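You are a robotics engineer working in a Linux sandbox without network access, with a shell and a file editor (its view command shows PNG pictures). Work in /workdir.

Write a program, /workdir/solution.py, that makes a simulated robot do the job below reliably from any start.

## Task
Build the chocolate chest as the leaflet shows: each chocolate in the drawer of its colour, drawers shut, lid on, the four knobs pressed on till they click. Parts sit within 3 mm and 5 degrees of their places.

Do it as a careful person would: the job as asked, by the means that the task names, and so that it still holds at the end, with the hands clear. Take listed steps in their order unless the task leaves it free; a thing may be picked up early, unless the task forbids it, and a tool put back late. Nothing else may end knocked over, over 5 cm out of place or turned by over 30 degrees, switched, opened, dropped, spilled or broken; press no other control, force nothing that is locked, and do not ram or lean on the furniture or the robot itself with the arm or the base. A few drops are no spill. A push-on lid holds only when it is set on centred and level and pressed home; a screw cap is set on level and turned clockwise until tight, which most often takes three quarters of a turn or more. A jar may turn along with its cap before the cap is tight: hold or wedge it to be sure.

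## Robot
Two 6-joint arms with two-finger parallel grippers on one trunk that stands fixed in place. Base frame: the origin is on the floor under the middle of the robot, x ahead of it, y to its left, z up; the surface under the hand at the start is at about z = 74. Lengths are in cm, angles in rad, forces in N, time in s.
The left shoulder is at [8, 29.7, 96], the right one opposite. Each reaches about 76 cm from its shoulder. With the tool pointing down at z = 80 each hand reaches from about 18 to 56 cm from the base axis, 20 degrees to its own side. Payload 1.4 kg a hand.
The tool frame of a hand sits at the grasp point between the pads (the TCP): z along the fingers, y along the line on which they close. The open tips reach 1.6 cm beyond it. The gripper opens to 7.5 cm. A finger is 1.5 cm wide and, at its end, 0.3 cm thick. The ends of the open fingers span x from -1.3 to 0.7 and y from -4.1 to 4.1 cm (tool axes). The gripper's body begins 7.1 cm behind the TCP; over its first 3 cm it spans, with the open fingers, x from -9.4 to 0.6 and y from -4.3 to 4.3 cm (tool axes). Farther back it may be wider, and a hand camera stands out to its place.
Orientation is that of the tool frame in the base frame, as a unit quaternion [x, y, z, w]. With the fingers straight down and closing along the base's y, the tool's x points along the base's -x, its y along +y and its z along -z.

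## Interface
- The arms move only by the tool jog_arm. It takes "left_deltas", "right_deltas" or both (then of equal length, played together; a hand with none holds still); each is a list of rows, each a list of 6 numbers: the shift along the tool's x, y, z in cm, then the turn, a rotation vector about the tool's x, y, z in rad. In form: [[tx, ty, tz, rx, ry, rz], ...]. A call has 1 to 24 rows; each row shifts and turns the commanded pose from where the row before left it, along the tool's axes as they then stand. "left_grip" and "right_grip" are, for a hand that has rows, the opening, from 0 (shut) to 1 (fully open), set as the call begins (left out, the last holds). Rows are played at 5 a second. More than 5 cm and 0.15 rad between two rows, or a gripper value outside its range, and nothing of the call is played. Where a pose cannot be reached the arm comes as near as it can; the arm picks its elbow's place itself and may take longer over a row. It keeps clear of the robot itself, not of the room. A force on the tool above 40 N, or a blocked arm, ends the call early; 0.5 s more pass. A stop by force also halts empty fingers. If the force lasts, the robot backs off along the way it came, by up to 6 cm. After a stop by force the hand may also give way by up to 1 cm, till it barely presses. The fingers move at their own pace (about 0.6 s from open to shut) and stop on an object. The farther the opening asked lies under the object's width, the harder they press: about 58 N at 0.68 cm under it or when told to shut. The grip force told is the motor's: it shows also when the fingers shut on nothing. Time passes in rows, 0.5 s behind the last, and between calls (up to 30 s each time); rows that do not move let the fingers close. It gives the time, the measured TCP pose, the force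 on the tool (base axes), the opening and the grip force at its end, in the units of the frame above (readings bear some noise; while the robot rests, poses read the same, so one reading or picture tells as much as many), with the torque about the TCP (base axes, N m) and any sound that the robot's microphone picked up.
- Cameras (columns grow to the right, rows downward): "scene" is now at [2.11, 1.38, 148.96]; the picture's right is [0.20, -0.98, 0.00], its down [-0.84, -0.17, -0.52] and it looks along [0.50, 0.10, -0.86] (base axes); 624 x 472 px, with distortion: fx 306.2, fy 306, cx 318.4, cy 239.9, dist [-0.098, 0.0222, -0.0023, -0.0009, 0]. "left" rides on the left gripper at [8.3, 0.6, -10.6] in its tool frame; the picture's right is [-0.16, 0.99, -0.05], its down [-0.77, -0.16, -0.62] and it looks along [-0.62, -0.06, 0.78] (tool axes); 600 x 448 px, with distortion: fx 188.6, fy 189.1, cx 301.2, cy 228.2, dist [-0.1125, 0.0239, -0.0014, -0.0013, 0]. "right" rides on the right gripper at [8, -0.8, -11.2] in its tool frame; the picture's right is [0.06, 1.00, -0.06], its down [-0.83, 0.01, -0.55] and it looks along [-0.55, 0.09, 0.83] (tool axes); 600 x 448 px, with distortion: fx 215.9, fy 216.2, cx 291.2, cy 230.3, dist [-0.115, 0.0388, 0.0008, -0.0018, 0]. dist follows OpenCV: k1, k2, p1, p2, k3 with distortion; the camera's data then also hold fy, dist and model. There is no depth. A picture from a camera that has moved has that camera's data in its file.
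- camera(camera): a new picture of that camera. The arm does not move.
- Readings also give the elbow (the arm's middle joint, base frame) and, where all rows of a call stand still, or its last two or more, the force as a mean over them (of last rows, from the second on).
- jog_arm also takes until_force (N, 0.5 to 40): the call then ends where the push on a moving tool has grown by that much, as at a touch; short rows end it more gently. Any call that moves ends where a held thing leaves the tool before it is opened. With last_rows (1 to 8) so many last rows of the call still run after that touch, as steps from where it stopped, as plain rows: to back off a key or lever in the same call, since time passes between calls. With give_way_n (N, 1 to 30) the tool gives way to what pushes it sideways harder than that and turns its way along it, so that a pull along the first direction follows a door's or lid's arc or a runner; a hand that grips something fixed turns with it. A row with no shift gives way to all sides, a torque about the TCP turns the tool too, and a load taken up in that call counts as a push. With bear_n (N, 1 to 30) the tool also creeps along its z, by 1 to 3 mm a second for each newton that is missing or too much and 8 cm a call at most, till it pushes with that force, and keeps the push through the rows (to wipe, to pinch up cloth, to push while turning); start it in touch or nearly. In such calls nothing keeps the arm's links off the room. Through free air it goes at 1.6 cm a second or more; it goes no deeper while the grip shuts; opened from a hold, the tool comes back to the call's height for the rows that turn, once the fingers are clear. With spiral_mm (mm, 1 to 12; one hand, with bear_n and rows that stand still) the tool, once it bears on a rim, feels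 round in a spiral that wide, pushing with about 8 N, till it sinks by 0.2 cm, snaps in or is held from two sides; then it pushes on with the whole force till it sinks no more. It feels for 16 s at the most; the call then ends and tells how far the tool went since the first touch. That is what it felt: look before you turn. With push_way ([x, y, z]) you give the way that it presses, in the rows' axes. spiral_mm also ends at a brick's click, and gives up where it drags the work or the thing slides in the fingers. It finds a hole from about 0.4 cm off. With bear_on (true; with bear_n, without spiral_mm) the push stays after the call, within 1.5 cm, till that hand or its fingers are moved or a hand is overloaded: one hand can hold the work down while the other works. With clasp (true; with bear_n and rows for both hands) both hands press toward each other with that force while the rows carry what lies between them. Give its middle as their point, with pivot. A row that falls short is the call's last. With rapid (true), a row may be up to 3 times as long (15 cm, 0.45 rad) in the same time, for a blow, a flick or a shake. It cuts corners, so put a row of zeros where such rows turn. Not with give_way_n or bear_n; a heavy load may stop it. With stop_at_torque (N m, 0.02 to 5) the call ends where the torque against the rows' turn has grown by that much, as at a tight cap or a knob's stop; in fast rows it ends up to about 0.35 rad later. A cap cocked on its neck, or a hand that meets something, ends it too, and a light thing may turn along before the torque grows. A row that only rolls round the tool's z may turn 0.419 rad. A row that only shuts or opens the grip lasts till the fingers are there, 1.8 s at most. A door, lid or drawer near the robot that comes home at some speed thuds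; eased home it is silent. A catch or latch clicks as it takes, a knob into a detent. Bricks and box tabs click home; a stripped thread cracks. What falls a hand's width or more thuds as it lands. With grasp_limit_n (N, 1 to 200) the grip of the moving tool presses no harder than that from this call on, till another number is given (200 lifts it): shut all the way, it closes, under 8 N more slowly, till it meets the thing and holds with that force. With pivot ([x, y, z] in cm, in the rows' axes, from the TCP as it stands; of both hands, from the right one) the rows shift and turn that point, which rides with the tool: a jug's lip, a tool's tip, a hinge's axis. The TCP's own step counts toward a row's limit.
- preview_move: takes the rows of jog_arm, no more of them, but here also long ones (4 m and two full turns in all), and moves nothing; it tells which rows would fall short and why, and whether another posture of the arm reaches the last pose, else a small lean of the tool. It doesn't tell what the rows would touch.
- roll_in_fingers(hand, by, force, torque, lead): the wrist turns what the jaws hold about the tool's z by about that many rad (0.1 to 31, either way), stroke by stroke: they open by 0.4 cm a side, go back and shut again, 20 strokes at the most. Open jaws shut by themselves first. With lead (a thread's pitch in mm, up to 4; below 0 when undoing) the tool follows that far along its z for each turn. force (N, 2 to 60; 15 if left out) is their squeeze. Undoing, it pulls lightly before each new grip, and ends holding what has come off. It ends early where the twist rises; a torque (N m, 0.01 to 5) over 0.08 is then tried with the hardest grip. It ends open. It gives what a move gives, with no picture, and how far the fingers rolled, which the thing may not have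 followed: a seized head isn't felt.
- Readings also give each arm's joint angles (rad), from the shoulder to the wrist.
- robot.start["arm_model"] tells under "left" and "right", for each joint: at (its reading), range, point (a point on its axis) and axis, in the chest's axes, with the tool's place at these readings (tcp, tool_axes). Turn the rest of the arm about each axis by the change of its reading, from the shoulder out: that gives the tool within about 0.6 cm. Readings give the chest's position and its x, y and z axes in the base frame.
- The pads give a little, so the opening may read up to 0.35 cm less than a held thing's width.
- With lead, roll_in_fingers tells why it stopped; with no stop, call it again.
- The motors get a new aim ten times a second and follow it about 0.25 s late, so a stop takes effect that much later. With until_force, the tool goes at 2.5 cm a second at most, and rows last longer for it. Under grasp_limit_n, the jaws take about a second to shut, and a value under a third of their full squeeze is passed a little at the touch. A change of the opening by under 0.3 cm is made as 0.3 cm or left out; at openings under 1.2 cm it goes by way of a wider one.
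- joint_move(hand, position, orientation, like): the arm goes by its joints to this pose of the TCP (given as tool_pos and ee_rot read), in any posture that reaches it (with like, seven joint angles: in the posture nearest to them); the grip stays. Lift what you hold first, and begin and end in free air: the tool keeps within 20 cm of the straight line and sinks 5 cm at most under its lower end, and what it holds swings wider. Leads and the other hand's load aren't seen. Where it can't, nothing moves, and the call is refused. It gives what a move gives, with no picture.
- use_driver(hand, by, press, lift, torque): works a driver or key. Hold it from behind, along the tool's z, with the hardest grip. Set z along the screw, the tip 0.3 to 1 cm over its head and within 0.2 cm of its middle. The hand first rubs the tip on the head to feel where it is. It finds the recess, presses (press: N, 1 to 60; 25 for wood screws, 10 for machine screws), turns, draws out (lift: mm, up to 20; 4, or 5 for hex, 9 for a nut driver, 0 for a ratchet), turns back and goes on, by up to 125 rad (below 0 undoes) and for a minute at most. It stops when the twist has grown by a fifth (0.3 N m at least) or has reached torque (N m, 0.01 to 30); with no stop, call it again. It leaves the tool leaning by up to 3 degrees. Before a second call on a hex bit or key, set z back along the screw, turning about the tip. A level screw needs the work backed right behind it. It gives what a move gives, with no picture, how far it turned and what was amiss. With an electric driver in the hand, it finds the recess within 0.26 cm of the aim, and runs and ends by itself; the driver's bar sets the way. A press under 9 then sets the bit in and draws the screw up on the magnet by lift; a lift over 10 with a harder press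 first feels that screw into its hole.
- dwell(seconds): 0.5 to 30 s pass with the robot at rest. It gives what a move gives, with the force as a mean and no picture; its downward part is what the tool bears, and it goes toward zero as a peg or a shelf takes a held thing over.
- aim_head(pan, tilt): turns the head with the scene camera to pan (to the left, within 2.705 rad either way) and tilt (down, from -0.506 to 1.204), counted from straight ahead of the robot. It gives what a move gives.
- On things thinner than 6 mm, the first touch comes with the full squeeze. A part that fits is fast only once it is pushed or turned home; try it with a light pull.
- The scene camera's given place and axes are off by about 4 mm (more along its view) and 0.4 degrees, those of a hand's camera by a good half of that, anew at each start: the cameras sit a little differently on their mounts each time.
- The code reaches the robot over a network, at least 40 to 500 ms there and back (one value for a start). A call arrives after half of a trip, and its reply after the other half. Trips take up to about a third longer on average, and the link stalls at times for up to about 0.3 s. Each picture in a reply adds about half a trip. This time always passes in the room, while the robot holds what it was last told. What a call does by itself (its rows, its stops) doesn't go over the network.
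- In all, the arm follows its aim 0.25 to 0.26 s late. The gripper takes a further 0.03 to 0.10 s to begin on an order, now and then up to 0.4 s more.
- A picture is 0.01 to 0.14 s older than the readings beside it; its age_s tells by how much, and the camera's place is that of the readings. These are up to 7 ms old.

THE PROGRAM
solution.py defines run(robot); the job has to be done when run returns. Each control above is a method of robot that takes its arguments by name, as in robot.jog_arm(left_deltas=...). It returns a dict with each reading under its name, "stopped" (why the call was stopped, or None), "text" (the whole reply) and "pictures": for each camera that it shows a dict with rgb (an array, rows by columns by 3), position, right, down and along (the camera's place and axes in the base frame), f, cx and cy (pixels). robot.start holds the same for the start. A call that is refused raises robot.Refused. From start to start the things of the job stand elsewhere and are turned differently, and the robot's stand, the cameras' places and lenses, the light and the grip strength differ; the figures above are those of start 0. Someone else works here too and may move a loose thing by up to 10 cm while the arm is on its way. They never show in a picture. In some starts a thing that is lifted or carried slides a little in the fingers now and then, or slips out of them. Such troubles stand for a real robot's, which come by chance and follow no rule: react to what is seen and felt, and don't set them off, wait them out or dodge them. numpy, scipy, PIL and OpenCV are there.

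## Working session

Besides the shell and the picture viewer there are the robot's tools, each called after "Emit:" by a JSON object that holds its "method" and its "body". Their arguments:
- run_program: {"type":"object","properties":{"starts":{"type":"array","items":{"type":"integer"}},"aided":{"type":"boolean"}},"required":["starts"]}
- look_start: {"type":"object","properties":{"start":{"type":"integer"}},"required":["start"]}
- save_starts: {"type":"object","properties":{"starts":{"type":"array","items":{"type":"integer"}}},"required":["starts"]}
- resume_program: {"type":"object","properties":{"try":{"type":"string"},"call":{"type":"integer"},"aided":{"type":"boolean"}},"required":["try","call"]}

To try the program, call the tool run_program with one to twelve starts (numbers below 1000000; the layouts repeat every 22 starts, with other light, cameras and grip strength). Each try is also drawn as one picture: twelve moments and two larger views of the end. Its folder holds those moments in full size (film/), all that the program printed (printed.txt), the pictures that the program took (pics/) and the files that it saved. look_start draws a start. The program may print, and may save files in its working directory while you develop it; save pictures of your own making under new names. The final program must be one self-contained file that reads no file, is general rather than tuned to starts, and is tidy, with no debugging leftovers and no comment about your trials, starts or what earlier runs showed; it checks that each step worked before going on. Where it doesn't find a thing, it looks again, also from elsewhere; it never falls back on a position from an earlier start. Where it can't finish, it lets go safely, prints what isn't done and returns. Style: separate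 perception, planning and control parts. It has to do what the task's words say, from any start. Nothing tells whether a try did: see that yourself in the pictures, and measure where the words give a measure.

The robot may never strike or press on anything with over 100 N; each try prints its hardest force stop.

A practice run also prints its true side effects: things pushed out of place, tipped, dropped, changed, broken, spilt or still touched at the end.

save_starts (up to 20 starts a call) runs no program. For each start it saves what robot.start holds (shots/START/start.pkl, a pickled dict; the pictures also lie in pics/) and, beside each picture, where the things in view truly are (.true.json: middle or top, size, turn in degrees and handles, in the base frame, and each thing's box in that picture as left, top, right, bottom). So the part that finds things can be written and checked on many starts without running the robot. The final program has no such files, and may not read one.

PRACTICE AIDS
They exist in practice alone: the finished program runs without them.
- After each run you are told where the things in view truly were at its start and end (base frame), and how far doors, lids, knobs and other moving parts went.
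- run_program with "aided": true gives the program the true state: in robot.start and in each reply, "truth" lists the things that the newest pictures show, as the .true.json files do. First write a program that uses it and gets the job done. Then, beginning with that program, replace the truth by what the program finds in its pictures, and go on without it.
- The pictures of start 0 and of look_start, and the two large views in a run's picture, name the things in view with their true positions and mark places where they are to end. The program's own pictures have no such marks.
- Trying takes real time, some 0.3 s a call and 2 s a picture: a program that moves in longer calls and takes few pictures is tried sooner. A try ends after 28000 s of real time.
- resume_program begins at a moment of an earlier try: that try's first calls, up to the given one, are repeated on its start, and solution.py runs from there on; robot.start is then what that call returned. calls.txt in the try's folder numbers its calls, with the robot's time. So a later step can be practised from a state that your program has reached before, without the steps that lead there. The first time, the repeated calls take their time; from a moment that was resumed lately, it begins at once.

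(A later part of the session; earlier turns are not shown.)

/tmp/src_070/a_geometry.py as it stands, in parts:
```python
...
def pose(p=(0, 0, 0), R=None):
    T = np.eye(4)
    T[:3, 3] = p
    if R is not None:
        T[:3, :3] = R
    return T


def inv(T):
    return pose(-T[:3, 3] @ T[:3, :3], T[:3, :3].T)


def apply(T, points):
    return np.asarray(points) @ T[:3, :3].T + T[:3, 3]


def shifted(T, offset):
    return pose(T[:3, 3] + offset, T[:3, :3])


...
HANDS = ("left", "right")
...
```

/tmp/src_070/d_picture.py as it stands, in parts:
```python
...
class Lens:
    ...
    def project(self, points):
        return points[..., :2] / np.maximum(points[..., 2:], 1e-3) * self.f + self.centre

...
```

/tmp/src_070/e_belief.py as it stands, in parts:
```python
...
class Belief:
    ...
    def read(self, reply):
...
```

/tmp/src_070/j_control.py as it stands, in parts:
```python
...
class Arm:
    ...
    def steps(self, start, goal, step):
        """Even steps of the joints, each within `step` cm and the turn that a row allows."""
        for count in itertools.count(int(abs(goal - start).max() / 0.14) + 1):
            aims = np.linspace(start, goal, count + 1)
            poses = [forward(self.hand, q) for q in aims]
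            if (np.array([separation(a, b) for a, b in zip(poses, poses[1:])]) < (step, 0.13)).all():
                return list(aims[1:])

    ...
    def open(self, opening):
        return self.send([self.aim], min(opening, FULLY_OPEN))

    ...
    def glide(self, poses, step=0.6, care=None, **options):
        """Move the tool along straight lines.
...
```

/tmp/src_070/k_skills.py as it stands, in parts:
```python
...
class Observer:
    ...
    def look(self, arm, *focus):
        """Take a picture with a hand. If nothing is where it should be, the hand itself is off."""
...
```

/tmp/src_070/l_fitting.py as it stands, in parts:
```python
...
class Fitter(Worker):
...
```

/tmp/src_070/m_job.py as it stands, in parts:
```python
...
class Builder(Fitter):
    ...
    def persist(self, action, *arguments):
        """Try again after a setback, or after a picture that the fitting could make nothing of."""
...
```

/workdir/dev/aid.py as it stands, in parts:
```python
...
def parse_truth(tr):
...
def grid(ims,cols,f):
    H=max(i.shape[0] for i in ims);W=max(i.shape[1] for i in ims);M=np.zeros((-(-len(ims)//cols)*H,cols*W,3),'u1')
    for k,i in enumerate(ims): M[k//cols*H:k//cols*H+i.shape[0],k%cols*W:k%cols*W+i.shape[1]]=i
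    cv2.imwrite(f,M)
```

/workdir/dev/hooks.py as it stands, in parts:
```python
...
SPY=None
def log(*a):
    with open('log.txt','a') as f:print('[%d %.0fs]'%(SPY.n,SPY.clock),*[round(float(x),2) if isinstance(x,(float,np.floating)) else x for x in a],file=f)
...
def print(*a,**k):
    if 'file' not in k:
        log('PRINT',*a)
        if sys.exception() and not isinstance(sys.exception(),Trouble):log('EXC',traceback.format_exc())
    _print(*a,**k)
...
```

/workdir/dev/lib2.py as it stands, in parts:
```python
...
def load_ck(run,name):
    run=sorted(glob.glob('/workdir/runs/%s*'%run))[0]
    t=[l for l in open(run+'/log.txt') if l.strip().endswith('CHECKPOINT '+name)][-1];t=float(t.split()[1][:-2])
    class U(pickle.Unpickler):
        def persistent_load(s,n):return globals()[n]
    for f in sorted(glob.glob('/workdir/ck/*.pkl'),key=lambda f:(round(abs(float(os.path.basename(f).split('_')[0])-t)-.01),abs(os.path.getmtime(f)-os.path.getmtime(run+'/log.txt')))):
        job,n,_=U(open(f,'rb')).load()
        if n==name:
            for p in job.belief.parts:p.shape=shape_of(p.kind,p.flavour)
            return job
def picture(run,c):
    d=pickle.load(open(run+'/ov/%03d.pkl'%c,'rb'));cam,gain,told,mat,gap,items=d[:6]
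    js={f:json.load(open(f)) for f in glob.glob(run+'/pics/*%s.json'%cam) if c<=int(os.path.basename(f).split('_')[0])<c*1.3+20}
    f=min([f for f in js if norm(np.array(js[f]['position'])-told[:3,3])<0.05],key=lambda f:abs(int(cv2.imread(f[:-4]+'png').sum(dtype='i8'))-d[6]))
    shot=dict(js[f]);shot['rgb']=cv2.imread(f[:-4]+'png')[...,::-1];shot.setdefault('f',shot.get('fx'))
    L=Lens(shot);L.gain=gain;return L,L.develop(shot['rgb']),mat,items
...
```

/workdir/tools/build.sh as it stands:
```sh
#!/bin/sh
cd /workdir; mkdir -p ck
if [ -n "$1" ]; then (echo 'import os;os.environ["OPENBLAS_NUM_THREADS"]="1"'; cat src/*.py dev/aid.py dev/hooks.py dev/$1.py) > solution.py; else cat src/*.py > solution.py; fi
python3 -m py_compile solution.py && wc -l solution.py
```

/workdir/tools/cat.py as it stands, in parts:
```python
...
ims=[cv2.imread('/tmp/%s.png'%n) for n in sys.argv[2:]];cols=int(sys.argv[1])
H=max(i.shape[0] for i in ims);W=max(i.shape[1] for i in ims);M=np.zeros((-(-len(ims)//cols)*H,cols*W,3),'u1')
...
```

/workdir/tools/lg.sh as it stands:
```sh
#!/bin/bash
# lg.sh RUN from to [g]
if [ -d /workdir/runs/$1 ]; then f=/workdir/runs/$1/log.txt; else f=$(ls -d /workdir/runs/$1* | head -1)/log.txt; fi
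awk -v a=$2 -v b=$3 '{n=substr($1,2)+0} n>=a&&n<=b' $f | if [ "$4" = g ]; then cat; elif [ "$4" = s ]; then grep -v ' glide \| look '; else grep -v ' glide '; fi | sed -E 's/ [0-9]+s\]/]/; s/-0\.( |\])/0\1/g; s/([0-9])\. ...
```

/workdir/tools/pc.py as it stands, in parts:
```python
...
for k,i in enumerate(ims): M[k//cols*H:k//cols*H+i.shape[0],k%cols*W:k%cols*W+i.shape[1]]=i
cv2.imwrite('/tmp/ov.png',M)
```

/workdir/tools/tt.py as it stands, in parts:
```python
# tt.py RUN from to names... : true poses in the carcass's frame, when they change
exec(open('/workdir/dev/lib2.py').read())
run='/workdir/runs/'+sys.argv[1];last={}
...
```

```bash
cd /workdir && cat > /tmp/ring.py <<'E'
exec(open('/workdir/dev/lib2.py').read())
run='/workdir/runs/'+sys.argv[1];ims=[]
for a in sys.argv[2:]:
    c,fl=a.split(':');L,img,mat,items=picture(run,int(c))
    T,s=[(T,s) for k,T,s,*_ in items if k==('drawer',fl)][0]
    g=(np.mgrid[0:320,0:320][::-1].reshape(2,-1).T-160)/50*(1,-1)
    uv=L.project(apply(T,np.c_[g,np.full(len(g),1.01)]*s)).reshape(320,320,2).astype('f4')
    v=cv2.remap(np.clip(img[...,::-1]*1.8,0,255).astype('u1'),uv[...,0],uv[...,1],cv2.INTER_CUBIC)
    for r in (1.73,):
        for t in np.arange(0,6.28,.2):cv2.circle(v,(int(160+50*r*np.cos(t)),int(160-3+50*r*np.sin(t))),1,(0,255,255),-1)
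    cv2.putText(v,a,(3,14),0,.5,(255,255,255));ims.append(v)
grid(ims,4,'/tmp/ov.png')
E
tools/lg.sh 071_start1035 333 350 | cut -c1-110; python3 /tmp/ring.py 071_start1035 414:red 414:green 373:red 373:green 756:red 344:red 363:red 326:green
```

```text
[333] SURVEY missing [] wall [0.01 -1 0 59.64] off []
[333] PICK red drawer left sides [0 -2.8 1.7] 36 0 at [56.5 31.2 0] -107 up [0 0 1]
[336] look l [1.9 1.2 0.7 -0.3 0.8 0.2] 6 | red drawer 1 0.98 0.94 1.00 [-0.5 0.2 0 0 0 0.4]
[338] look l [0.8 0.9 0 -0.1 0.2 0.2] 6 | red drawer 1 0.99 0.94 1.00 [-0.2 0.1 0 0 0 0.1]
[342] gap 5.47 of 5.57 6.4
[344] look l [0.6 0.4 -0.1 -0.1 0.3 0] 6 | red drawer 1 0.96 0.97 0.99 [0 0.6 -0.9 -0.2 -0.1 0]
[349] look l [0.8 0.4 0.4 -0.2 0.5 -0.2] 6 | carcass 1 0.80 0.87 0.38 [0.2 -0.1 0 0 0 0.1] | red drawer 1 0.90
[350] look l [0.1 0 -0.1 0 0 0] 6 | red drawer 1 0.90 0.97 0.99 [0 0.2 0 0 0 0] | carcass 1 0.84 0.88 0.38 [0 
```

View /tmp/ov.png

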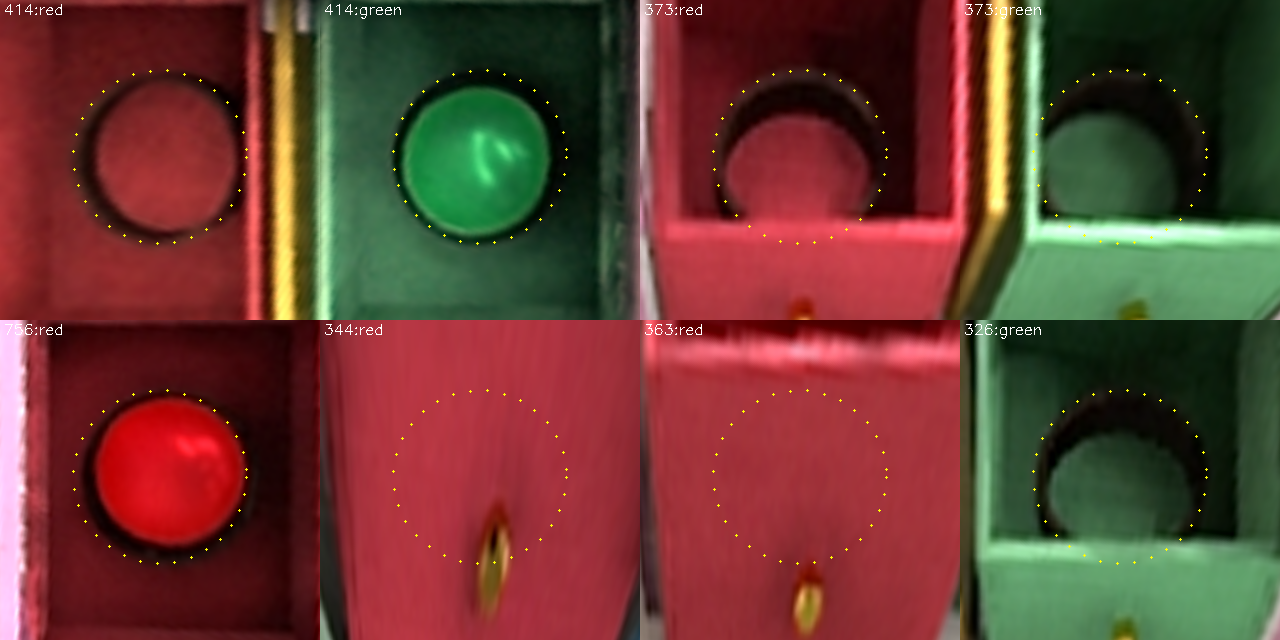

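```bash
cd /workdir && cat > dev/x17.py <<'E'
def state(s,arm,p,tag):
    s.look(arm,s.carcass);tr={k:(T,t) for k,T,t in parse_truth(SPY.truth)};Ct=tr['carcass'][0];H=inv(s.belief.pose(s.carcass))@arm.tool
    log('ST',tag,arm.gap,H[:3,3],*[x for k in (p.name,p.flavour+' drawer') if k in tr for x in (apply(inv(Ct),tr[k][1]['centre']),tr[k][1]['tilt'],tr[k][1]['yaw'])],Ct[:3,3],np.round(SPY.last[arm.hand+'_ft_force']))
_st=Fitter.steer
def steer(s,arm,p,parent,local,points,step):
    r=_st(s,arm,p,parent,local,points,step)
    if not r:
        state(s,arm,p,'blocked')
        arm.open(arm.gap+.45);state(s,arm,p,'opened')
        for k in range(2):arm.glide([shifted(arm.tool,-.3*Z)],step=.2);state(s,arm,p,'lower')
        for k in range(6):arm.glide([shifted(arm.tool,.5*Z)],step=.3);state(s,arm,p,'raise')
        raise KeyError
    return r
Fitter.steer=steer
def experiment(job,name):
    with suppress(KeyError):job.persist(job.fit,job.steps[int(name)+1])
E
tools/build.sh x17
```

```text
3346 solution.py
```

Emit:
{"method": "resume_program", "body": {"try": "071_start1035", "call": 415, "aided": true}}

```text
start 1035: the program ran to its end; ended at 750 s after 77 calls; force stops 0; side effects: none; picture: runs/072_start1035/film.png
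truly, at the start (base frame, cm): chest carcass middle [51.9, 7.7, 78.0], turned -99.0 degrees; gold divider middle [56.3, 41.4, 75.8], turned 0.0 degrees; white shelf insert middle [46.3, 45.7, 75.3], turned -102.0 degrees; gold bow lid middle [41.7, -34.3, 75.0], turned -91.0 degrees; red paper drawer middle [56.3, 30.4, 75.1], turned -107.0 degrees; green paper drawer middle [40.0, 16.8, 75.1], turned 77.0 degrees; green foil chocolate middle [52.2, -10.9, 74.5], turned -101.0 degrees; blue paper drawer middle [63.1, 20.0, 75.1], turned 89.0 degrees; blue foil chocolate middle [65.4, -0.5, 74.5], turned -19.0 degrees; purple paper drawer middle [45.6, 28.5, 75.1], turned -121.0 degrees; purple foil chocolate middle [30.1, -11.8, 74.5], turned 102.0 degrees; gold drawer knob middle [36.7, -6.8, 74.3], turned 35.0 degrees; gold drawer knob middle [50.5, -4.8, 74.3], turned -171.0 degrees; gold drawer knob middle [60.7, -1.8, 74.3], turned 68.0 degrees; gold drawer knob middle [43.6, -6.6, 74.3], turned 152.0 degrees
truly, at the end (base frame, cm): chest carcass middle [43.6, -2.9, 78.0], turned -130.0 degrees; gold divider middle [43.7, -3.0, 76.0], turned -130.0 degrees; white shelf insert middle [46.3, 45.7, 75.3], turned -102.0 degrees; gold bow lid middle [41.7, -34.3, 75.0], turned -91.0 degrees; red paper drawer middle [45.3, 0.1, 75.9], turned -131.0 degrees; red foil chocolate middle [45.7, -0.3, 75.7], turned 90.0 degrees; green paper drawer middle [41.3, -5.2, 75.9], turned -130.0 degrees; green foil chocolate middle [41.5, -5.4, 75.7], turned -79.0 degrees; blue foil chocolate middle [65.4, -0.5, 74.5], turned -19.0 degrees; purple foil chocolate middle [30.1, -11.8, 74.5], turned 102.0 degrees; gold drawer knob middle [28.2, 13.4, 74.3], turned 63.0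 degrees; gold drawer knob middle [46.1, -16.6, 74.3], turned -171.0 degrees; gold drawer knob middle [60.7, -1.8, 74.3], turned 68.0 degrees; gold drawer knob middle [30.2, 23.5, 74.3], turned -176.0 degrees; leaflet middle [82.4, 6.2, 85.7], turned -91.0 degrees
cpu 9 calls 492
```

```bash
cd /workdir && r=$(ls runs | tail -1); echo $r; tools/lg.sh $r 415 600 s | cut -c1-170
```

```text
072_start1035
[415] RESTORED /workdir/ck/643.8_18.17.pkl 3 0.05
[419] SURVEY missing [] wall [0.01 -1 0 59.64] off []
[419] PICK red choc left round [0 0 1.55] 42 0 at [60.3 4.9 0] -6 up [0 0 1]
[430] gap 2.77 of 2.84 3.5
[432] SETDOWN red choc [44 18] 0 [0 0 1]
[440] PICK red choc left round [0 0 1.55] 10 0 at [44.2 17.9 0] 0 up [0 0 1]
[449] gap 2.75 of 2.84 4.8
[460] STEER red choc [-0.07 3.4] True [0.8 0.1 0.6] [0.8 0.1 0.6] F [-1 2 0]
[466] STEER red choc [-0.07 1.2] True [0.5 -0.1 -0.5] [0.5 -0.1 -0.5] F [0 0 -1]
[468] STEER red choc [-0.07 0.45] True [0.3 1.3 1.2] [0.3 1.3 1.2] F [-1 1 2]
[472] STEER red choc [0 0.2] False [0.2 0.6 3.7] [0.2 0.6 3.7] F [-1 1 1]
[473] ST blocked 2.75 [-3.58 0.01 4.22] [-3.18 0.15 2.9] 6 91.0 [-3.27 -0.2 2.5] 90 -132.0 [43.5 -2.6 73.4] [-1 1 1]
[475] ST opened 3.23 [-3.62 0.01 4.27] [-3.25 0.14 2.3] 0 90.0 [-3.3 -0.42 2.5] 90 -130.0 [43.5 -2.8 73.4] [-2 2 3]
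[477] ST lower 3.23 [-3.65 -0.03 4.28] [-3.26 0 2.3] 0 90.0 [-3.38 -0.49 2.5] 90 -130.0 [43.6 -2.9 73.4] [0 1 2]
[479] ST lower 3.23 [-3.67 -0.06 4.27] [-3.26 0 2.3] 0 90.0 [-3.38 -0.49 2.5] 90 -130.0 [43.6 -2.9 73.4] [-1 1 1]
[481] ST raise 3.25 [-3.68 -0.12 4.69] [-3.34 -0.06 2.3] 0 89.0 [-3.39 -0.63 2.5] 90 -131.0 [43.6 -2.9 73.4] [0 -1 0]
[483] ST raise 3.25 [-3.68 -0.11 5.28] [-3.34 -0.06 2.3] 0 90.0 [-3.39 -0.63 2.5] 90 -131.0 [43.6 -2.9 73.4] [0 -1 -1]
[485] ST raise 3.25 [-3.68 -0.23 5.8] [-3.34 -0.06 2.3] 0 90.0 [-3.39 -0.63 2.5] 90 -131.0 [43.6 -2.9 73.4] [0 0 0]
[487] ST raise 3.25 [-3.67 -0.19 6.45] [-3.34 -0.06 2.3] 0 90.0 [-3.39 -0.63 2.5] 90 -131.0 [43.6 -2.9 73.4] [1 0 -1]
[489] ST raise 3.25 [-3.67 -0.22 7.1] [-3.34 -0.06 2.3] 0 90.0 [-3.39 -0.63 2.5] 90 -131.0 [43.6 -2.9 73.4] [2 -1 0]
[491] ST raise 3.25 [-3.67 -0.35 7.64] [-3.34 -0.06 2.3] 0 90.0 [-3.39 -0.63 2.5] 90 -131.0 [43.6 -2.9 73.4] [1 0 -1]
```

```bash
cd /workdir && sed -n 1,135p src/e_belief.py; grep -n "def track_fingers" -A32 src/f_tracker.py
```

```text
# =============================================================================
# Perception 2: one Kalman filter over the parts' poses and the robot's own errors
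# =============================================================================

ON_TABLE = np.array([1, 1, 0, 0, 0, 0.2])
ANY_WAY = np.array([1, 1, 1, 0.2, 0.2, 0.2])
ON_RUNNERS = np.array([0.3, 1, 0.1, 0.03, 0.02, 0.08])
ON_PADS = np.array([1, 0.05, 1, 0.01, 0.25, 0.01])
HEAD_DOUBT = np.array([0.35, 0.35, 0.5, 0.006, 0.006, 0.006])
JOINT_PLAY = 0.0034
JOINT_DRIFT = np.array([1.5, 1.2, 1.2, 2.0, 2.0, 2.5]) / 1000


class Part:
    """A thing on the table (parent None), in a hand (parent is its name) or on another part.

    `tumbled`: it may lie on any face. `fast`: it has clicked on. `haunt`: a seat (parent, pose)
    in which to look for it first if it is lost. `glimpses`: how it seemed to lie in the last views.
    """

    def __init__(self, kind, flavour=None):
        self.kind, self.flavour = kind, flavour
        self.name = f"{flavour} {kind}" if flavour else kind
        self.shape = shape_of(kind, flavour)
        self.colour = COLOUR[flavour or MAIN_COLOUR.get(kind, "gold")]
        self.is_round = kind in ("chocolate", "knob")
        self.parent, self.local = None, np.eye(4)
        self.located, self.facing = False, 0.0
        self.tumbled, self.fast, self.haunt, self.glimpses = False, False, None, []

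    def lineage(self):
        """The part, the part that it sits in, and so on."""
        return [self, *(self.parent.lineage() if isinstance(self.parent, Part) else ())]

    def root(self):
        return self.lineage()[-1]


def nudged(T, d):
    """T shifted and turned about its own origin, along the axes that it is given in."""
    return pose(T[:3, 3] + d[:3], rot_exp(d[3:]) @ T[:3, :3])


class Belief:
    def __init__(self, start):
        self.mean, self.cov, self.slots = np.zeros(0), np.zeros((0, 0)), {}
        self.parts, self.walls, self.arms, self.mounts = [], [], {}, {}
        self.declare("scale", [0.05], [0.98])
        self.declare("table", [0.8], [TABLE_HEIGHT])
        self.declare("scene", HEAD_DOUBT)
        for hand in HANDS:
            self.declare((hand, "offset"), [0.015] * 3 + [0.05] * 3)
            self.declare((hand, "play"), [0.001] * 6, [-JOINT_PLAY] + [-0.0007] * 5)
            self.declare((hand, "sag"), [0.0015] * 3 + [0.003] * 3)
            self.declare((hand, "drift"), JOINT_DRIFT)
            self.declare((hand, "base"), [1.2] * 3 + [0.006, 0.012, 0], [0, 0, 0, 0, -0.01, 0])
            self.declare((hand, "mount"), [0.18] * 3 + [0.004] * 3)
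        self.read(start)
        for hand in HANDS:
            told = forward(hand, self.arms[hand].q)
            self.mounts[hand] = inv(told) @ camera_pose(start["pictures"][hand])
            T, J = self.frame(hand)
            self.update((adjoint(pose(-T[:3, 3])) @ J)[:3], np.eye(3) / 0.7 ** 2,
                        (told[:3, 3] - T[:3, 3]) / 0.7 ** 2)

    def declare(self, name, sigma, mean=None):
        size, extra = len(self.mean), len(sigma)
        self.slots[name] = slice(size, size + extra)
        self.mean = np.append(self.mean, np.zeros(extra) if mean is None else mean)
        self.cov = np.pad(self.cov, (0, extra))
        self.loosen(name, sigma)

    def __getitem__(self, name):
        return self.mean[self.slots[name]]

    @property
    def scale(self):
        return self["scale"][0]

    @property
    def table(self):
        return self["table"][0]

    def scaled(self, T):
        return pose(T[:3, 3] * self.scale, T[:3, :3])

    def loosen(self, name, sigma, keep=1.0):
        slot = self.slots[name]
        self.cov[slot] *= keep
        self.cov[:, slot] *= keep
        self.cov[slot, slot] += np.diag(np.square(sigma))

    def update(self, J, information, pull):
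        """Take in a measurement of J @ change, given as information matrix and vector."""
        cross = self.cov @ J.T
        gain = cross @ np.linalg.inv(np.eye(len(J)) + information @ J @ cross)
        self.mean += gain @ pull
        self.cov -= gain @ information @ cross.T
        self.cov = (self.cov + self.cov.T) / 2
        for part in self.parts:
            part.local = nudged(part.local, self[part])
            self[part][:] = 0

    # The robot

    def read(self, reply):
        for hand in HANDS:
            q = read_joints(hand, reply)
            last = self.arms.get(hand, SimpleNamespace(q=q, play=np.zeros(6)))
            self.arms[hand] = SimpleNamespace(
                q=q, gap=reply[hand + "_finger_gap"],
                play=np.clip(last.play + (q - last.q) / JOINT_PLAY, -1, 1))
            travel = abs(q - last.q).max()
            keep = math.exp(-travel / 0.2 - 0.08 * (travel > 0.002))
            self[hand, "drift"][:] *= keep
            self.loosen((hand, "drift"), JOINT_DRIFT * math.sqrt(1 - keep ** 2), keep)

    @staticmethod
    def joint_terms(hand, q, play):
        load = gravity_torques(hand, q)
        sag = np.concatenate([load[:3] - [0, 7, 6], np.tanh(load[3:] / 0.1)])
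        return {"offset": 1, "drift": 1, "play": play, "sag": sag}

    def joint_error(self, hand, q, play=0):
        return sum(self[hand, name] * k for name, k in self.joint_terms(hand, q, play).items())

    def base_error(self, hand):
        return nudged(pose(ARM_BASE[hand]), self[hand, "base"]) @ pose(-ARM_BASE[hand])

    def tool_at(self, hand, q):
        """Where the tool truly is when the motors stand at q, leaving out the small errors."""
        return self.base_error(hand) @ forward(hand, q + self[hand, "offset"])

276:def track_fingers(view):
277-    """The hand's own fingers tell how its camera sits on the bracket."""
278-    belief, J, placed = view.belief, relative(view, view.name), view.bodies()
279-    fit = Fit(view, placed.pop(view.name), list(placed.values()), J @ belief.cov @ J.T)
280-    if fit.good:
281-        belief.update(J, fit.information * 0.3, fit.pull * 0.3)
282-    view.fits[view.name] = fit
283-
284-
285-def track(view, focus=(), most=7):
286-    """Update the belief by the parts in focus and the other parts that show best."""
287-    belief, placed = view.belief, view.bodies()
288-    view.focus, sizes = focus, {}
289-    for part in belief.located():
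290-        shape, T, scale = placed[part]
291-        points = apply(T, shape.skin[::len(shape.skin) // 40 + 1] * scale)
292-        share = view.lens.sees(points).mean()
293-        edge_on = part.kind == "divider" and part.parent == view.name and abs(part.local[1, 0]) > 0.7
294-        if shape.traced.any() and not edge_on and share > (0.1 if part in focus else 0.5):
295-            sizes[part] = share * shape.radius / norm(points.mean(axis=0))
296-    for rank, part in enumerate(sorted(sizes, key=lambda p: (p.root() is not p, -sizes[p]))):
297-        if part in focus:
298-            if not track_part(view, part, 0.08) and view.fits[part].shown > 0.2:
299-                track_part(view, part, 0.7)
300-        elif rank < most and part.root() is part:
301-            track_part(view, part, 0.04)
```

```bash
cd /workdir && cat > /tmp/mo.py <<'E'
exec(open('/workdir/dev/lib2.py').read())
for run in sorted(glob.glob('/workdir/runs/0[67]*')):
    run=os.path.basename(run)
    for n in ('-1','3'):
        try:B=load_ck(run,n).belief
        except Exception as e:continue
        print(run,n,round(B.scale,3),*[(B[h,'mount']*([10]*3+[57]*3)).round(1) for h in HANDS],B.mounts['left'][:3,3].round(1) if n=='3' else '')
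E
python3 /tmp/mo.py | sed -E 's/  */ /g'; python3 tools/ov.py 072_start1035 6 100 3 451 451r 460; tools/lg.sh 072_start1035 440 452 g | cut -c1-120
```

```text
067_start1012 -1 0.991 [ 1.9 -0.6 -4.1 -0.1 0. -0.1] [ 0.3 -0.3 -3.1 -0.2 0. 0. ] 
067_start1012 3 0.994 [ 0.9 -2.2 -3.5 -0.1 0.4 -0.1] [ 0.2 -0. -3.4 -0.2 0. 0.1] [ 7.7 1.3 -10.8]
067_start1014 -1 0.933 [-0. 0.3 -1.7 -0.1 0.1 0. ] [ 0.5 0.6 4.8 -0.1 -0.2 -0.1] 
067_start1014 3 0.938 [ 0.1 0.5 -2.6 -0.1 0.1 -0. ] [ 0.3 0.6 4.1 -0.1 -0.1 -0.1] [ 8.5 0.8 -11.1]
067_start1016 -1 1.026 [-0.1 -1.9 -2.7 0.1 0.3 0.2] [-0.1 0.7 4.4 -0.1 0. 0.1] 
067_start1016 3 1.051 [ 1.1 0.1 -1.6 0.1 0.1 -0.3] [-0.1 -1.4 -2.9 -0.1 0.2 0. ] [ 8.1 0.6 -10.8]
067_start1017 -1 1.026 [-0.1 -1.9 -2.7 0.1 0.3 0.2] [-0.1 0.7 4.4 -0.1 0. 0.1] 
067_start1017 3 0.914 [-1.1 2.1 0.3 0.1 0.1 -0. ] [ 0.3 0.7 -5.2 0.2 0. 0. ] [ 7.9 0.7 -11. ]
067_start1018 -1 1.026 [-0.1 -1.9 -2.7 0.1 0.3 0.2] [-0.1 0.7 4.4 -0.1 0. 0.1] 
067_start1018 3 1.027 [-0.4 -1.6 -3.2 0.1 0.4 -0.1] [ 0.2 0.3 4.4 -0.2 -0.1 -0.2] [ 8. 1.4 -11. ]
067_start62 -1 1.046 [ 0.2 0.2 2.9 -0.2 0. -0. ] [ 1.2 -0.4 -0.2 -0.1 0.1 -0. ] 
067_start62 3 1.049 [ 0.7 -0. 2.6 -0.2 -0.1 -0.2] [ 1.3 -0. -0.8 -0.1 0. -0.1] [ 8.7 1. -10.9]
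069_start404 -1 0.927 [-0.5 2.1 3.4 0.2 0.1 0. ] [ 4.4 -0.2 -0.7 -0.1 0.1 -0.1] 
069_start404 3 0.928 [-0.4 2.4 3. 0.2 0.1 0. ] [ 4.9 -0.3 -1. -0.2 -0.1 -0.1] [ 7.8 1. -10.6]
069_start417 -1 0.92 [-0.9 0.6 -0.5 -0.2 -0.1 -0.2] [-1.6 -2.3 -4.6 0. -0. -0. ] 
069_start417 3 0.923 [-1.1 0.7 -0.7 -0.1 -0. -0.2] [-2.5 -2.2 -6. -0.1 0.3 0.2] [ 8.7 0.8 -10.9]
071_start1021 -1 0.911 [ 3. -1.2 -3.1 -0.1 0.2 0.1] [ 0.2 -0.3 1.8 -0.2 0. -0. ] 
071_start1021 3 0.914 [ 3.5 -0.8 -4.3 -0.1 -0. 0. ] [ 0.4 0. 1. -0.2 -0. -0.1] [ 7.8 1. -10.9]
071_start1033 -1 0.911 [ 3. -1.2 -3.1 -0.1 0.2 0.1] [ 0.2 -0.3 1.8 -0.2 0. -0. ] 
071_start1033 3 0.925 [ 0.9 -0.4 0.2 -0. -0.1 -0.2] [ 1. -3.5 -1.9 -0.5 0. 0.1] [ 7.5 0.9 -10.6]
071_start1035 -1 1.044 [ 1.2 -2.9 1.1 -0.3 -0.2 0. ] [ 1.8 -1.5 -0.1 -0.1 0.1 -0.1] 
071_start1035 3 1.045 [ 1.5 -5.7 2.9 -0.6 -0.3 -0.3] [ 1.9 -1.7 0.4 -0. 0.1 -0.2] [ 8.1 1.2 -10.6]
071_start1036 -1 0.934 [-2.4 1.7 -0.1 -0.2 0.1 0. ] [ 0.6 -0.3 0.4 -0.2 -0. -0. ] 
071_start1036 3 0.938 [-3.1 2. -0.8 -0.1 0.3 -0.2] [ 0.4 0.1 -0.7 -0.2 0. -0.1] [ 8.6 1.3 -11. ]
[440] look l [0.3 0.1 0.1 -0.1 0.4 0] 6 | red choc 1 1.00 0.95 1.00 [2.4 0 0 0 0 0]
[440] PICK red choc left round [0 0 1.55] 10 0 at [44.2 17.9 0] 0 up [0 0 1]
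[445] look l [0.2 1.1 0.3 -0.3 0.3 0.1] 4 | red choc 1 0.99 0.99 1.00 [0.3 0.4 0 0 0 -0.7]
[447] look l [-0.4 0.3 -0.6 0 0 0.1] 3 | red choc 1 1.00 1.00 1.00 [0.1 0.1 0 0 0 -0.1]
[448] glide l True left [-0.4 -0.3 1 -0.5 -0.1 0.1] aim-q [4 13 5 -4 -1 -4] way [1 1 1 -1 0 -1] dq [1 -4 -1 5 -8 -2] q2 
[449] gap 2.75 of 2.84 4.8
[450] glide l True left [0.6 0 0.6 0.1 0.2 0.3] aim-q [1 -17 -12 8 0 -2] way [0 -1 -1 1 0 -1] dq [-2 0 1 -2 2 5] q2 0.25
[451] look l [-0.4 0.4 0.1 -0.1 0.1 0] 4 | red choc 1 0.96 1.00 0.97 [1 -0.5 -0.3 0 1 -0.1]
```

View /tmp/ov.png

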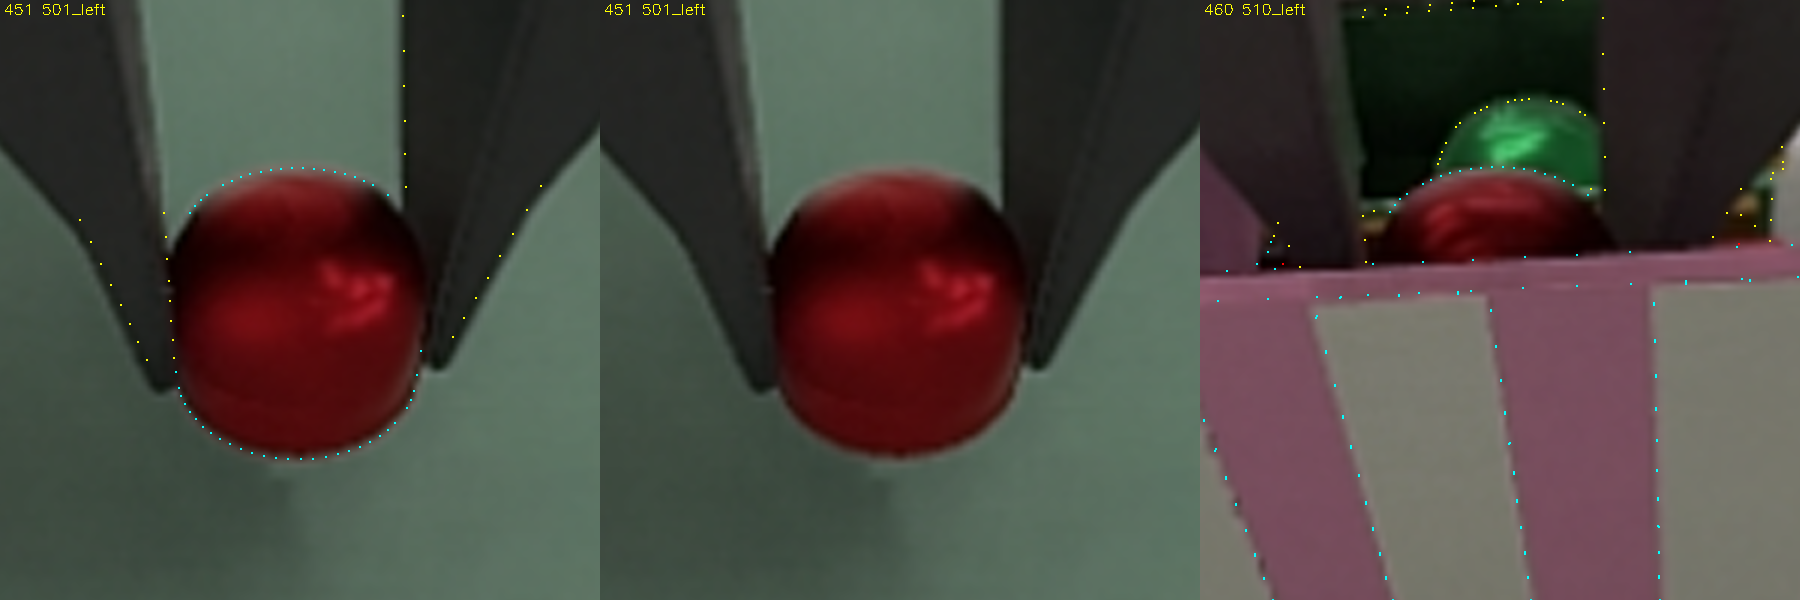

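```bash
cd /workdir && tools/lg.sh 071_start1035 829 850 | cut -c1-190;  tools/lg.sh 071_start1035 914 980 | cut -c1-190 | head -40; sed -n 135,222p src/e_belief.py
```

```text
[829] look l [-0.3 0.5 -1.1 0.1 -0.2 0.1] 6 | red drawer 1 0.59 0.97 1.00 [-0.4 -3.8 0 0.1 -0.1 0.3] | carcass 1 0.72 0.80 0.71 [1 30.8 0 0 0 -2.5]
[829] PRINT Setback: the red drawer does not go home.
[833] SURVEY missing [] wall [0.01 -1 0 59.64] off []
[833] PICK red drawer left wall [0 -3.22 3] 0 0 at [47.5 -4.4 0.8] -135 up [0 0 1]
[837] look l [-0.3 0.4 0.5 -0.1 0 -0.1] 1 | red drawer 0 0.49 0.68 0.57 [0 0 0 0 0 0]
[837] FIND red drawer True 1.01 [47.3 -4.4 3.5] -136 up [0 0 -1] 00-1:1.31 100:1.28 -100:1.25 0-10:1.15 1s true (1.4, -137.0, 90)
[837] PRINT Setback: there is no way to grasp the red drawer.
[841] SURVEY missing ['red drawer'] wall [0.01 -1 0 59.64] off []
[841] LOOKAT [48 -5 76]
[845] look r [0.2 0.3 0.5 -0.2 -0.1 0.1] 7 | red drawer 1 0.67 0.94 0.70 [-1.4 -7.8 1.1 -0.1 0.7 -1.4] | carcass 1 0.87 0.94 0.90 [2.1 0.6 0 0 0 -0.4]
[845] PICK carcass right wall [-3 3.66 7.9] 42 0 at [45.2 -7.2 0] -136 up [0 0 1]
[848] look r [0.1 0 0.2 0 0 0.1] 6 | carcass 1 0.85 0.96 0.77 [-0.1 -0.2 0 0 0 0]
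[850] look r [-0.5 -0.4 0.3 0 -0.1 -0.1] 5 | carcass 1 0.79 0.97 0.67 [0 -0.2 0 0 0 0]
[914] look l [-0.2 0.3 -1.9 0.3 -0.1 0.1] 6 | red drawer 1 0.56 0.98 1.00 [-0.4 -3.2 0 0 -0.1 1] | carcass 1 0.67 0.82 0.68 [-2.7 25.1 0 0 0 -3]
[914] PRINT Setback: the red drawer does not go home.
[918] SURVEY missing [] wall [0.01 -1 0 59.64] off []
[918] LOOKAT [48 -3 76]
[922] look r [1.4 -0.1 -1.7 0.1 0.4 0.3] 6 | red drawer 1 0.52 0.97 1.00 [1.5 1.2 0 0.1 0 0.4]
[925] PICK red drawer left wall [0 -3.22 3] 0 0 at [47.9 -3.4 0.8] -137 up [0 0 1]
[929] look l [1.5 1.9 1.3 -0.3 -0.2 0.5] 4 | red drawer 0 0.47 0.69 0.59 [0 0 0 0 0 0]
[929] FIND red drawer True 1.07 [46.4 -4.3 2.8] 38 up [-1 0 0] -100:1.48 100:1.44 00-1:1.3 0-10:1.06 1s true (0.8, -140.0, 90)
[929] PRINT Setback: there is no way to grasp the red drawer.
[933] SURVEY missing ['red drawer'] wall [0.01 -1 0 59.64] off []
[934] SURVEY missing ['red drawer'] wall [0.01 -1 0 59.64] off []
[934] LOOKAT [49 -3 74]
[938] look r [0.7 0.9 0.2 -0.2 -0.3 0.1] 7
[938] FIND red drawer True 1.3 [48 -3.1 0.8] 36 up [0 0 1] askew:1.78 001:1.77 00-1:1.5 100:1.41 -100:1.32 13s true (1.2, -140.0, 90)
[938] LOOKAT [48 -3 76]
[941] look r [-0.4 -0.3 -1.3 0.2 -0.1 0.1] 7 | red drawer 1 0.46 0.98 0.94 [-1.7 1.3 0 0 0 0.9]
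[941] FIND red drawer True 1.33 [47.7 -3.1 0.8] 37 up [0 0 1] 001:2.0 askew:1.99 00-1:1.59 100:1.31 -100:1.21 0-10:1.2 14s true (1.0, -140.0, 90)
[941] LOOKAT [48 -3 76]
[945] look r [0.2 1.1 -1.1 0.1 0.2 0] 6 | red drawer 1 0.50 0.98 1.00 [0.4 -5.3 0 0 0 -171.3]
[948] PICK red drawer left wall [0 -3.22 3] 0 0 at [48.1 -3.5 0.8] -133 up [0 0 1]
[952] look l [-0.2 1.6 1.9 -0.3 -0.1 0] 2 | red drawer 0 0.43 0.70 0.59 [0 0 0 0 0 0]
[952] FIND red drawer True 1.38 [48.2 -2.9 0.8] 40 up [0 0 1] askew:1.7 001:1.51 -100:1.48 100:1.47 00-1:1.44 13s true (1.5, -140.0, 90)
[952] LOOKAT [48 -3 76]
[959] look r [0.6 -0.2 0.5 0 0.1 0.1] 4 | red drawer 0 0.39 0.92 0.80 [0 0 0 0 0 0]
[962] PICK red drawer left wall [0 3.28 2.3] 0 0 at [48.2 -2.9 0.8] 40 up [0 0 1]
[968] look l [1.6 1.8 1.4 -0.2 -0.1 0.5] 3 | red drawer 0 0.53 0.66 0.56 [-0.1 0 0 0 0 0]
[968] FIND red drawer True 1.6 [48 -3 0.8] 40 up [0 0 1] 001:1.61 100:1.47 -100:1.45 00-1:1.3 14s true (1.3, -140.0, 90)
[970] look l [0.5 -0.6 0.1 -0.1 0 0.1] 4 | red drawer 1 0.68 0.92 0.24 [-0.5 0.4 0 0 0 0]
[970] FIND red drawer True 1.51 [48 -3 0.8] 40 up [0 0 1] askew:1.91 -100:1.35 100:1.31 12s true (1.2, -140.0, 90)
[980] PRINT Setback: the fingers have missed the red drawer.
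[980] PRINT too many setbacks in one step

    def motors_for(self, hand, T, margin=0.0):
        """The reverse of tool_at; None if the pose is out of reach."""
        q = inverse(hand, inv(self.base_error(hand)) @ T, -0.2)
        if q is None:
            return None
        q = q - self[hand, "offset"]
        return q if joint_room(q) > margin else None

    def columns(self, name, block):
        J = np.zeros((len(block), len(self.mean)))
        J[:, self.slots[name]] = block
        return J

    def frame(self, thing):
        """The pose of the table, a hand or a part, and how it moves with the state."""
        if thing is None:
            return pose(Z * self.table), self.columns("table", np.eye(6)[:, 2:3])
        if isinstance(thing, Part):
            carrier, J = self.frame(thing.parent)
            T = carrier @ thing.local
            return T, J + self.columns(thing, adjoint(pose(T[:3, 3], carrier[:3, :3])))
        arm = self.arms[thing]
        terms = self.joint_terms(thing, arm.q, arm.play)
        T, points, axes = chain(thing, arm.q + sum(self[thing, n] * k for n, k in terms.items()))
        screws = np.vstack([np.cross(points, axes).T, axes.T])
        J = sum(self.columns((thing, name), screws * k) for name, k in terms.items())
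        return (self.base_error(thing) @ T,
                J + self.columns((thing, "base"), adjoint(pose(ARM_BASE[thing]))))

    def pose(self, thing):
        return self.frame(thing)[0]

    def camera(self, name, told=None):
        if name == "scene":
            T = told @ twist(self["scene"])
            return T, self.columns("scene", adjoint(T))
        tool, J = self.frame(name)
        T = tool @ self.mounts[name] @ twist(self[name, "mount"])
        return T, J + self.columns((name, "mount"), adjoint(T))

    def robot_bodies(self, hand, q=None, gap=None):
        """Gripper, camera and links as (shape, pose, scale), as they are or at motor angles q."""
        arm = self.arms[hand]
        tool = self.pose(hand) if q is None else self.tool_at(hand, q)
        links = link_poses(hand, (arm.q if q is None else q) + self[hand, "offset"])
        return [(gripper_shape(round(max(arm.gap if gap is None else gap, 0) * 50) / 50), tool, 1),
                (CAMERA_SHAPE, tool @ self.mounts[hand], 1)] + [
                    (shape, self.base_error(hand) @ T, 1) for shape, T in links]

    # The parts

    def add_part(self, kind, flavour=None):
        part = Part(kind, flavour)
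        self.parts.append(part)
        self.declare(part, np.zeros(6))
        return part

    def located(self):
        return [part for part in self.parts if part.located and part.root().located]

    def family(self, part, without=()):
        """The part and all that it carries."""
        return [part] + [kin for child in self.parts
                         if child.parent is part and child.located and child not in without
                         for kin in self.family(child, without)]

    def pieces(self, part, without=()):
        """The shapes of a part's family, and their poses on that part at scale 1."""
        poses = {kin: inv(self.pose(part)) @ self.pose(kin) for kin in self.family(part, without)}
        return [(kin.shape, pose(T[:3, 3] / self.scale, T[:3, :3])) for kin, T in poses.items()]

    def put(self, part, parent, local, sigma):
        part.parent, part.local, part.located = parent, local, True
        self.loosen(part, sigma, keep=0)

    def lose(self, part):
        """From now on the part's pose only tells where it was last."""
        self.attach(part, None)
        part.located, part.tumbled, part.fast, part.glimpses = False, True, False, []

    def attach(self, part, parent):
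        """Let the part ride on another parent from now on, without moving it."""
        (T, J), (carrier, carrier_J) = self.frame(part), self.frame(parent)
        change = np.eye(len(self.mean))
        change[self.slots[part]] = adjoint(inv(pose(T[:3, 3], carrier[:3, :3]))) @ (J - carrier_J)
        self.cov = change @ self.cov @ change.T
        part.parent, part.local = parent, inv(carrier) @ T
```

```bash
cd /workdir && sed -n 1,275p src/f_tracker.py | sed -n '105,275p'
```

```text
    def lock_on(self, doubt):
        """A random search, from blurred to sharp, for the pose that puts the colours right."""
        pick = slice(None, None, len(self.across) // 90 + 1)
        o, rng = self.outline, np.random.default_rng(0)
        top = int(np.clip(math.log2(min(doubt, self.zoom * self.body[0].radius / 2)), 1, 4))
        spread, prior = self.spread * 2, np.linalg.pinv(self.spread, hermitian=True)
        for level in np.round(np.linspace(top, 0, 6)).astype(int):
            values, vectors = np.linalg.eigh(spread)
            trials = self.change + rng.normal(size=(300, 7)) * np.sqrt(abs(values)) @ vectors.T
            pixels = (o.pixels[pick] + np.einsum("nik,mk->mni", self.motion[pick], trials))
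            pixels, score = pixels / 2 ** level, 0
            for colour in np.unique([o.before[pick], o.after[pick]]):
                sign = (o.after[pick] == colour) * 1.0 - (o.before[pick] == colour)
                if TELLING[colour] and sign.any():
                    step, at = (o.normals[pick] * sign[:, None])[sign != 0] * 1.2, pixels[:, sign != 0]
                    chart = self.view.colour_map(colour, level)
                    score = score + TELLING[colour] * (sample(chart, at + step)
                                                       - 0.8 * sample(chart, at - step)).sum(axis=1)
            score = score / pixels.shape[1] - 0.002 * np.sum(trials @ prior * trials, axis=1)
            best = trials[np.argsort(-score)[:24]]
            self.change, spread = best[:10].mean(axis=0), np.cov(best.T) + 0.08 * spread

    def snap(self, reach):
        """Pull the outline onto the nearest fitting edges."""
        moved = SimpleNamespace(**vars(self.outline))
        moved.pixels = moved.pixels + self.motion @ (self.change - self.traced_at)
        offsets, quality = match_edges(self.view.image, moved, reach)
        self.edge = moved
        J, aim = self.across, offsets + self.across @ self.change
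        weight = min(1.0, 1.5 / math.sqrt(len(J))) / (0.4 ** 2 + (0.02 * self.zoom) ** 2)
        for width in (reach * 0.7, reach * 0.5, reach * 0.4, reach * 0.4):
            w = weight * quality / (1 + ((aim - J @ self.change) / width) ** 2) ** 2
            self.information, self.pull = J.T * w @ J, J.T * w @ aim
            self.change = self.spread @ np.linalg.solve(
                np.eye(7) + self.information @ self.spread, self.pull)
        self.misses = np.where(quality > 0.25, aim - J @ self.change, np.inf)
        zoom = np.maximum(self.view.lens.f / self.outline.points[:, 2] - 5, self.zoom)
        self.matched = abs(self.misses) < 0.8 + 0.02 * zoom

    def judge(self):
        """Share of the edges found, share of the surface in the right colour, share unhidden."""
        stage, count = self.stage, len(self.body[0].solids)
        low = np.maximum(stage.low[:count].min(axis=0), -200)
        high = np.minimum(stage.high[:count].max(axis=0), np.add(stage.lens.size, 200))
        pixels = low + (high - low) * (np.mgrid[:18, :18].reshape(2, -1).T + 0.5) / 18
        shown = stage.cast(pixels)[1]
        own = (stage.body[shown] == 0) & lookup(stage.lens.valid, pixels)
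        alone = Stage(stage.lens, stage.placed[:1], self.mat).cast(pixels)[1] >= 0
        colours = stage.colours[shown[own]]
        fit = likeness(lookup(self.view.hsv, pixels[own]), colours)
        self.fill = (fit * TELLING[colours]).sum() / max(TELLING[colours].sum(), 1e-6)
        self.fill = min(1.0, self.fill + 0.15 * self.body[0].is_round.all())
        self.shown, self.surface = own.sum() / max(alone.sum(), 1), pixels[own]
        _, cell, crowd = np.unique(self.outline.pixels // self.spacing @ (1, 1j),
                                   return_inverse=True, return_counts=True)
        sure = np.where(self.outline.polarity == 0, 1.0, 0.3) * self.outline.points[:, 2] / crowd[cell]
        self.support = (self.matched * sure).sum() / sure.sum()
        self.good = (self.support > 0.45 and self.fill > 0.5 and self.support + self.fill > 1.2
                     and not (self.body[0].is_round.all() and (self.spill() > 0.3 or self.is_twin())))

    def is_twin(self):
        """Whether the fit has settled on another known thing of the same look."""
        shape, T, scale = self.placed()
        sight = unit(apply(T, shape.middle * scale))
        return any(norm(np.cross(sight, apply(U, s.middle * k))) < 0.6 for s, U, k in self.others
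                   if np.array_equal(s.colours, shape.colours))

    def spill(self):
        """Share of the outline beyond which the body's colour goes on, where bare table should be."""
        edge, table = self.edge, COLOUR["table"]
        outward = (edge.after == table) * 1.0 - (edge.before == table)
        beyond = edge.pixels + edge.normals * outward[:, None] * (3 + 0.4 * self.zoom)
        same = likeness(lookup(self.view.hsv, beyond), self.body[0].colours[0]) > 0.5
        return np.mean(same & (outward != 0))

    def mottle(self):
        """Share of the flat outer faces that is much darker or lighter than the rest of its face."""
        stage, (shape, T, scale) = self.stage, self.placed()
        depth, shown, normals = stage.cast(self.surface)
        points = stage.lens.rays(self.surface) * depth[:, None] - apply(T, shape.middle * scale)
        height = np.sum(points * normals, axis=1)
        faces = np.unique(np.c_[stage.colours[shown], normals, height].round(2), axis=0,
                          return_inverse=True)[1].ravel()
        light = np.log(lookup(self.view.hsv, self.surface)[:, 2] + 10)
        usual = np.array([np.median(light[faces == face]) for face in range(faces.max() + 1)])
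        odd = ramp(abs(light - usual[faces]), 0.1, 0.3)
        return np.mean(odd * (height > 0) * ~shape.is_round[shown])

    @cached_property
    def merit(self):
        """From 0 to 2. Round things look much alike from all sides, so there the bar is higher."""
        if not self.good:
            return 0.0
        if not self.body[0].is_round.all():
            return self.support + self.fill - self.mottle()
        misses = (self.misses - np.median(self.misses[self.matched])) / (0.25 + 0.025 * self.zoom)
        return np.mean(1 / (1 + misses ** 2)) + self.fill

    def surprise(self, spread):
        """How badly the fit goes with a tighter spread (a chi-square)."""
        free = self.change
        bound = spread @ np.linalg.solve(np.eye(7) + self.information @ spread, self.pull)
        return (bound @ (self.pull - self.information @ bound)
                + (free - bound) @ (2 * self.pull - self.information @ (free + bound)))


def relative(view, thing):
    """How a thing's twist in the camera's frame, and its growth, depend on the state."""
    belief, (camera, camera_J) = view.belief, view.camera()
    growth = belief.columns("scale", [[isinstance(thing, Part) / belief.scale]])
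    return np.vstack([adjoint(inv(camera)) @ (belief.frame(thing)[1] - camera_J), growth])


def freedom(part):
    if part.parent in HANDS:
        return ON_PADS + np.array([0, 0.1, 0, 0.1, 0, 0.1]) * (part.kind == "lid")
    if part.parent is None:
        return ON_TABLE
    return ON_RUNNERS if part.kind == "drawer" else ANY_WAY


def check_facing(view, drawer):
    """Weigh which end of a drawer shows the gold peg, and turn the model round if need be."""
    placed = view.bodies()
    _, T, scale = placed[drawer]
    lens, stage = view.lens, view.stage(list(placed.values()))
    for sign, end in ((1, T), (-1, T @ HALF_TURN)):
        peg = apply(end, (PEG[:3, 3] - Y * 0.3) * scale)
        face = apply(end, (PEG[:3, 3] + [(x, -0.02, z) for x in (-1.5, 1.5) for z in (-0.5, 0, 0.5)])
                     * scale)
        points = np.vstack([peg, face])
        size = 0.4 * lens.f / peg[2]
        if (-unit(peg) @ -end[:3, 1] < 0.25 or size < 2.2 or not lens.sees(points).all()
                or (stage.cast(lens.project(points))[0] < points[:, 2] - 0.8).any()):
            continue
        spots = lens.project(peg) + np.mgrid[-5:6, -5:6].T * size / 5
        plain = np.median(sample(view.image, lens.project(face)[None])[0], axis=0)
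        basis = np.c_[plain, unit(np.array([1.0, 0.8, 0.35])) * norm(plain)]
        gold = np.linalg.lstsq(basis, sample(view.image, spots).reshape(-1, 3).T, rcond=None)[0][1]
        gold = gold.reshape(11, 11) / (0.45 if drawer.flavour == "red" else 0.18)
        if gold[::10, ::10].max() < 1:
            drawer.facing += sign * np.clip(2 * gold[2:9, 2:9].max() - 2, -1, 1) * min(size / 3, 2)
    if drawer.facing < 0:
        drawer.local = drawer.local @ HALF_TURN
    drawer.facing = min(abs(drawer.facing), 2.5)


def track_part(view, part, slack):
    """Fit a part that may have shifted by about `slack`, and update the belief.

    What it carries is fitted along with it, as far as that is not in focus itself.
    """
    belief, J, placed = view.belief, relative(view, part), view.bodies()
    movers = {part} if view.confirms(part.root()) else {part, part.root()}
    spread = J @ belief.cov @ J.T
    loose = np.hstack([J[:, belief.slots[m]] * freedom(m) * slack for m in movers])
    body = joined(belief.pieces(part, view.focus)), *placed[part][1:]
    others = [placed[thing] for thing in placed if thing not in belief.family(part, view.focus)]
    fit = Fit(view, body, others, spread * 1.5 + loose @ loose.T, slack > 0)
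    if fit.good:
        if fit.surprise(spread) > 16:
            for mover in movers:
                belief.loosen(mover, freedom(mover) * max(slack, 0.2))
        belief.update(J, fit.information, fit.pull)
        if part.kind == "drawer" and part.root() is part:
            check_facing(view, part)
    view.fits[part] = fit
    return fit.good
```

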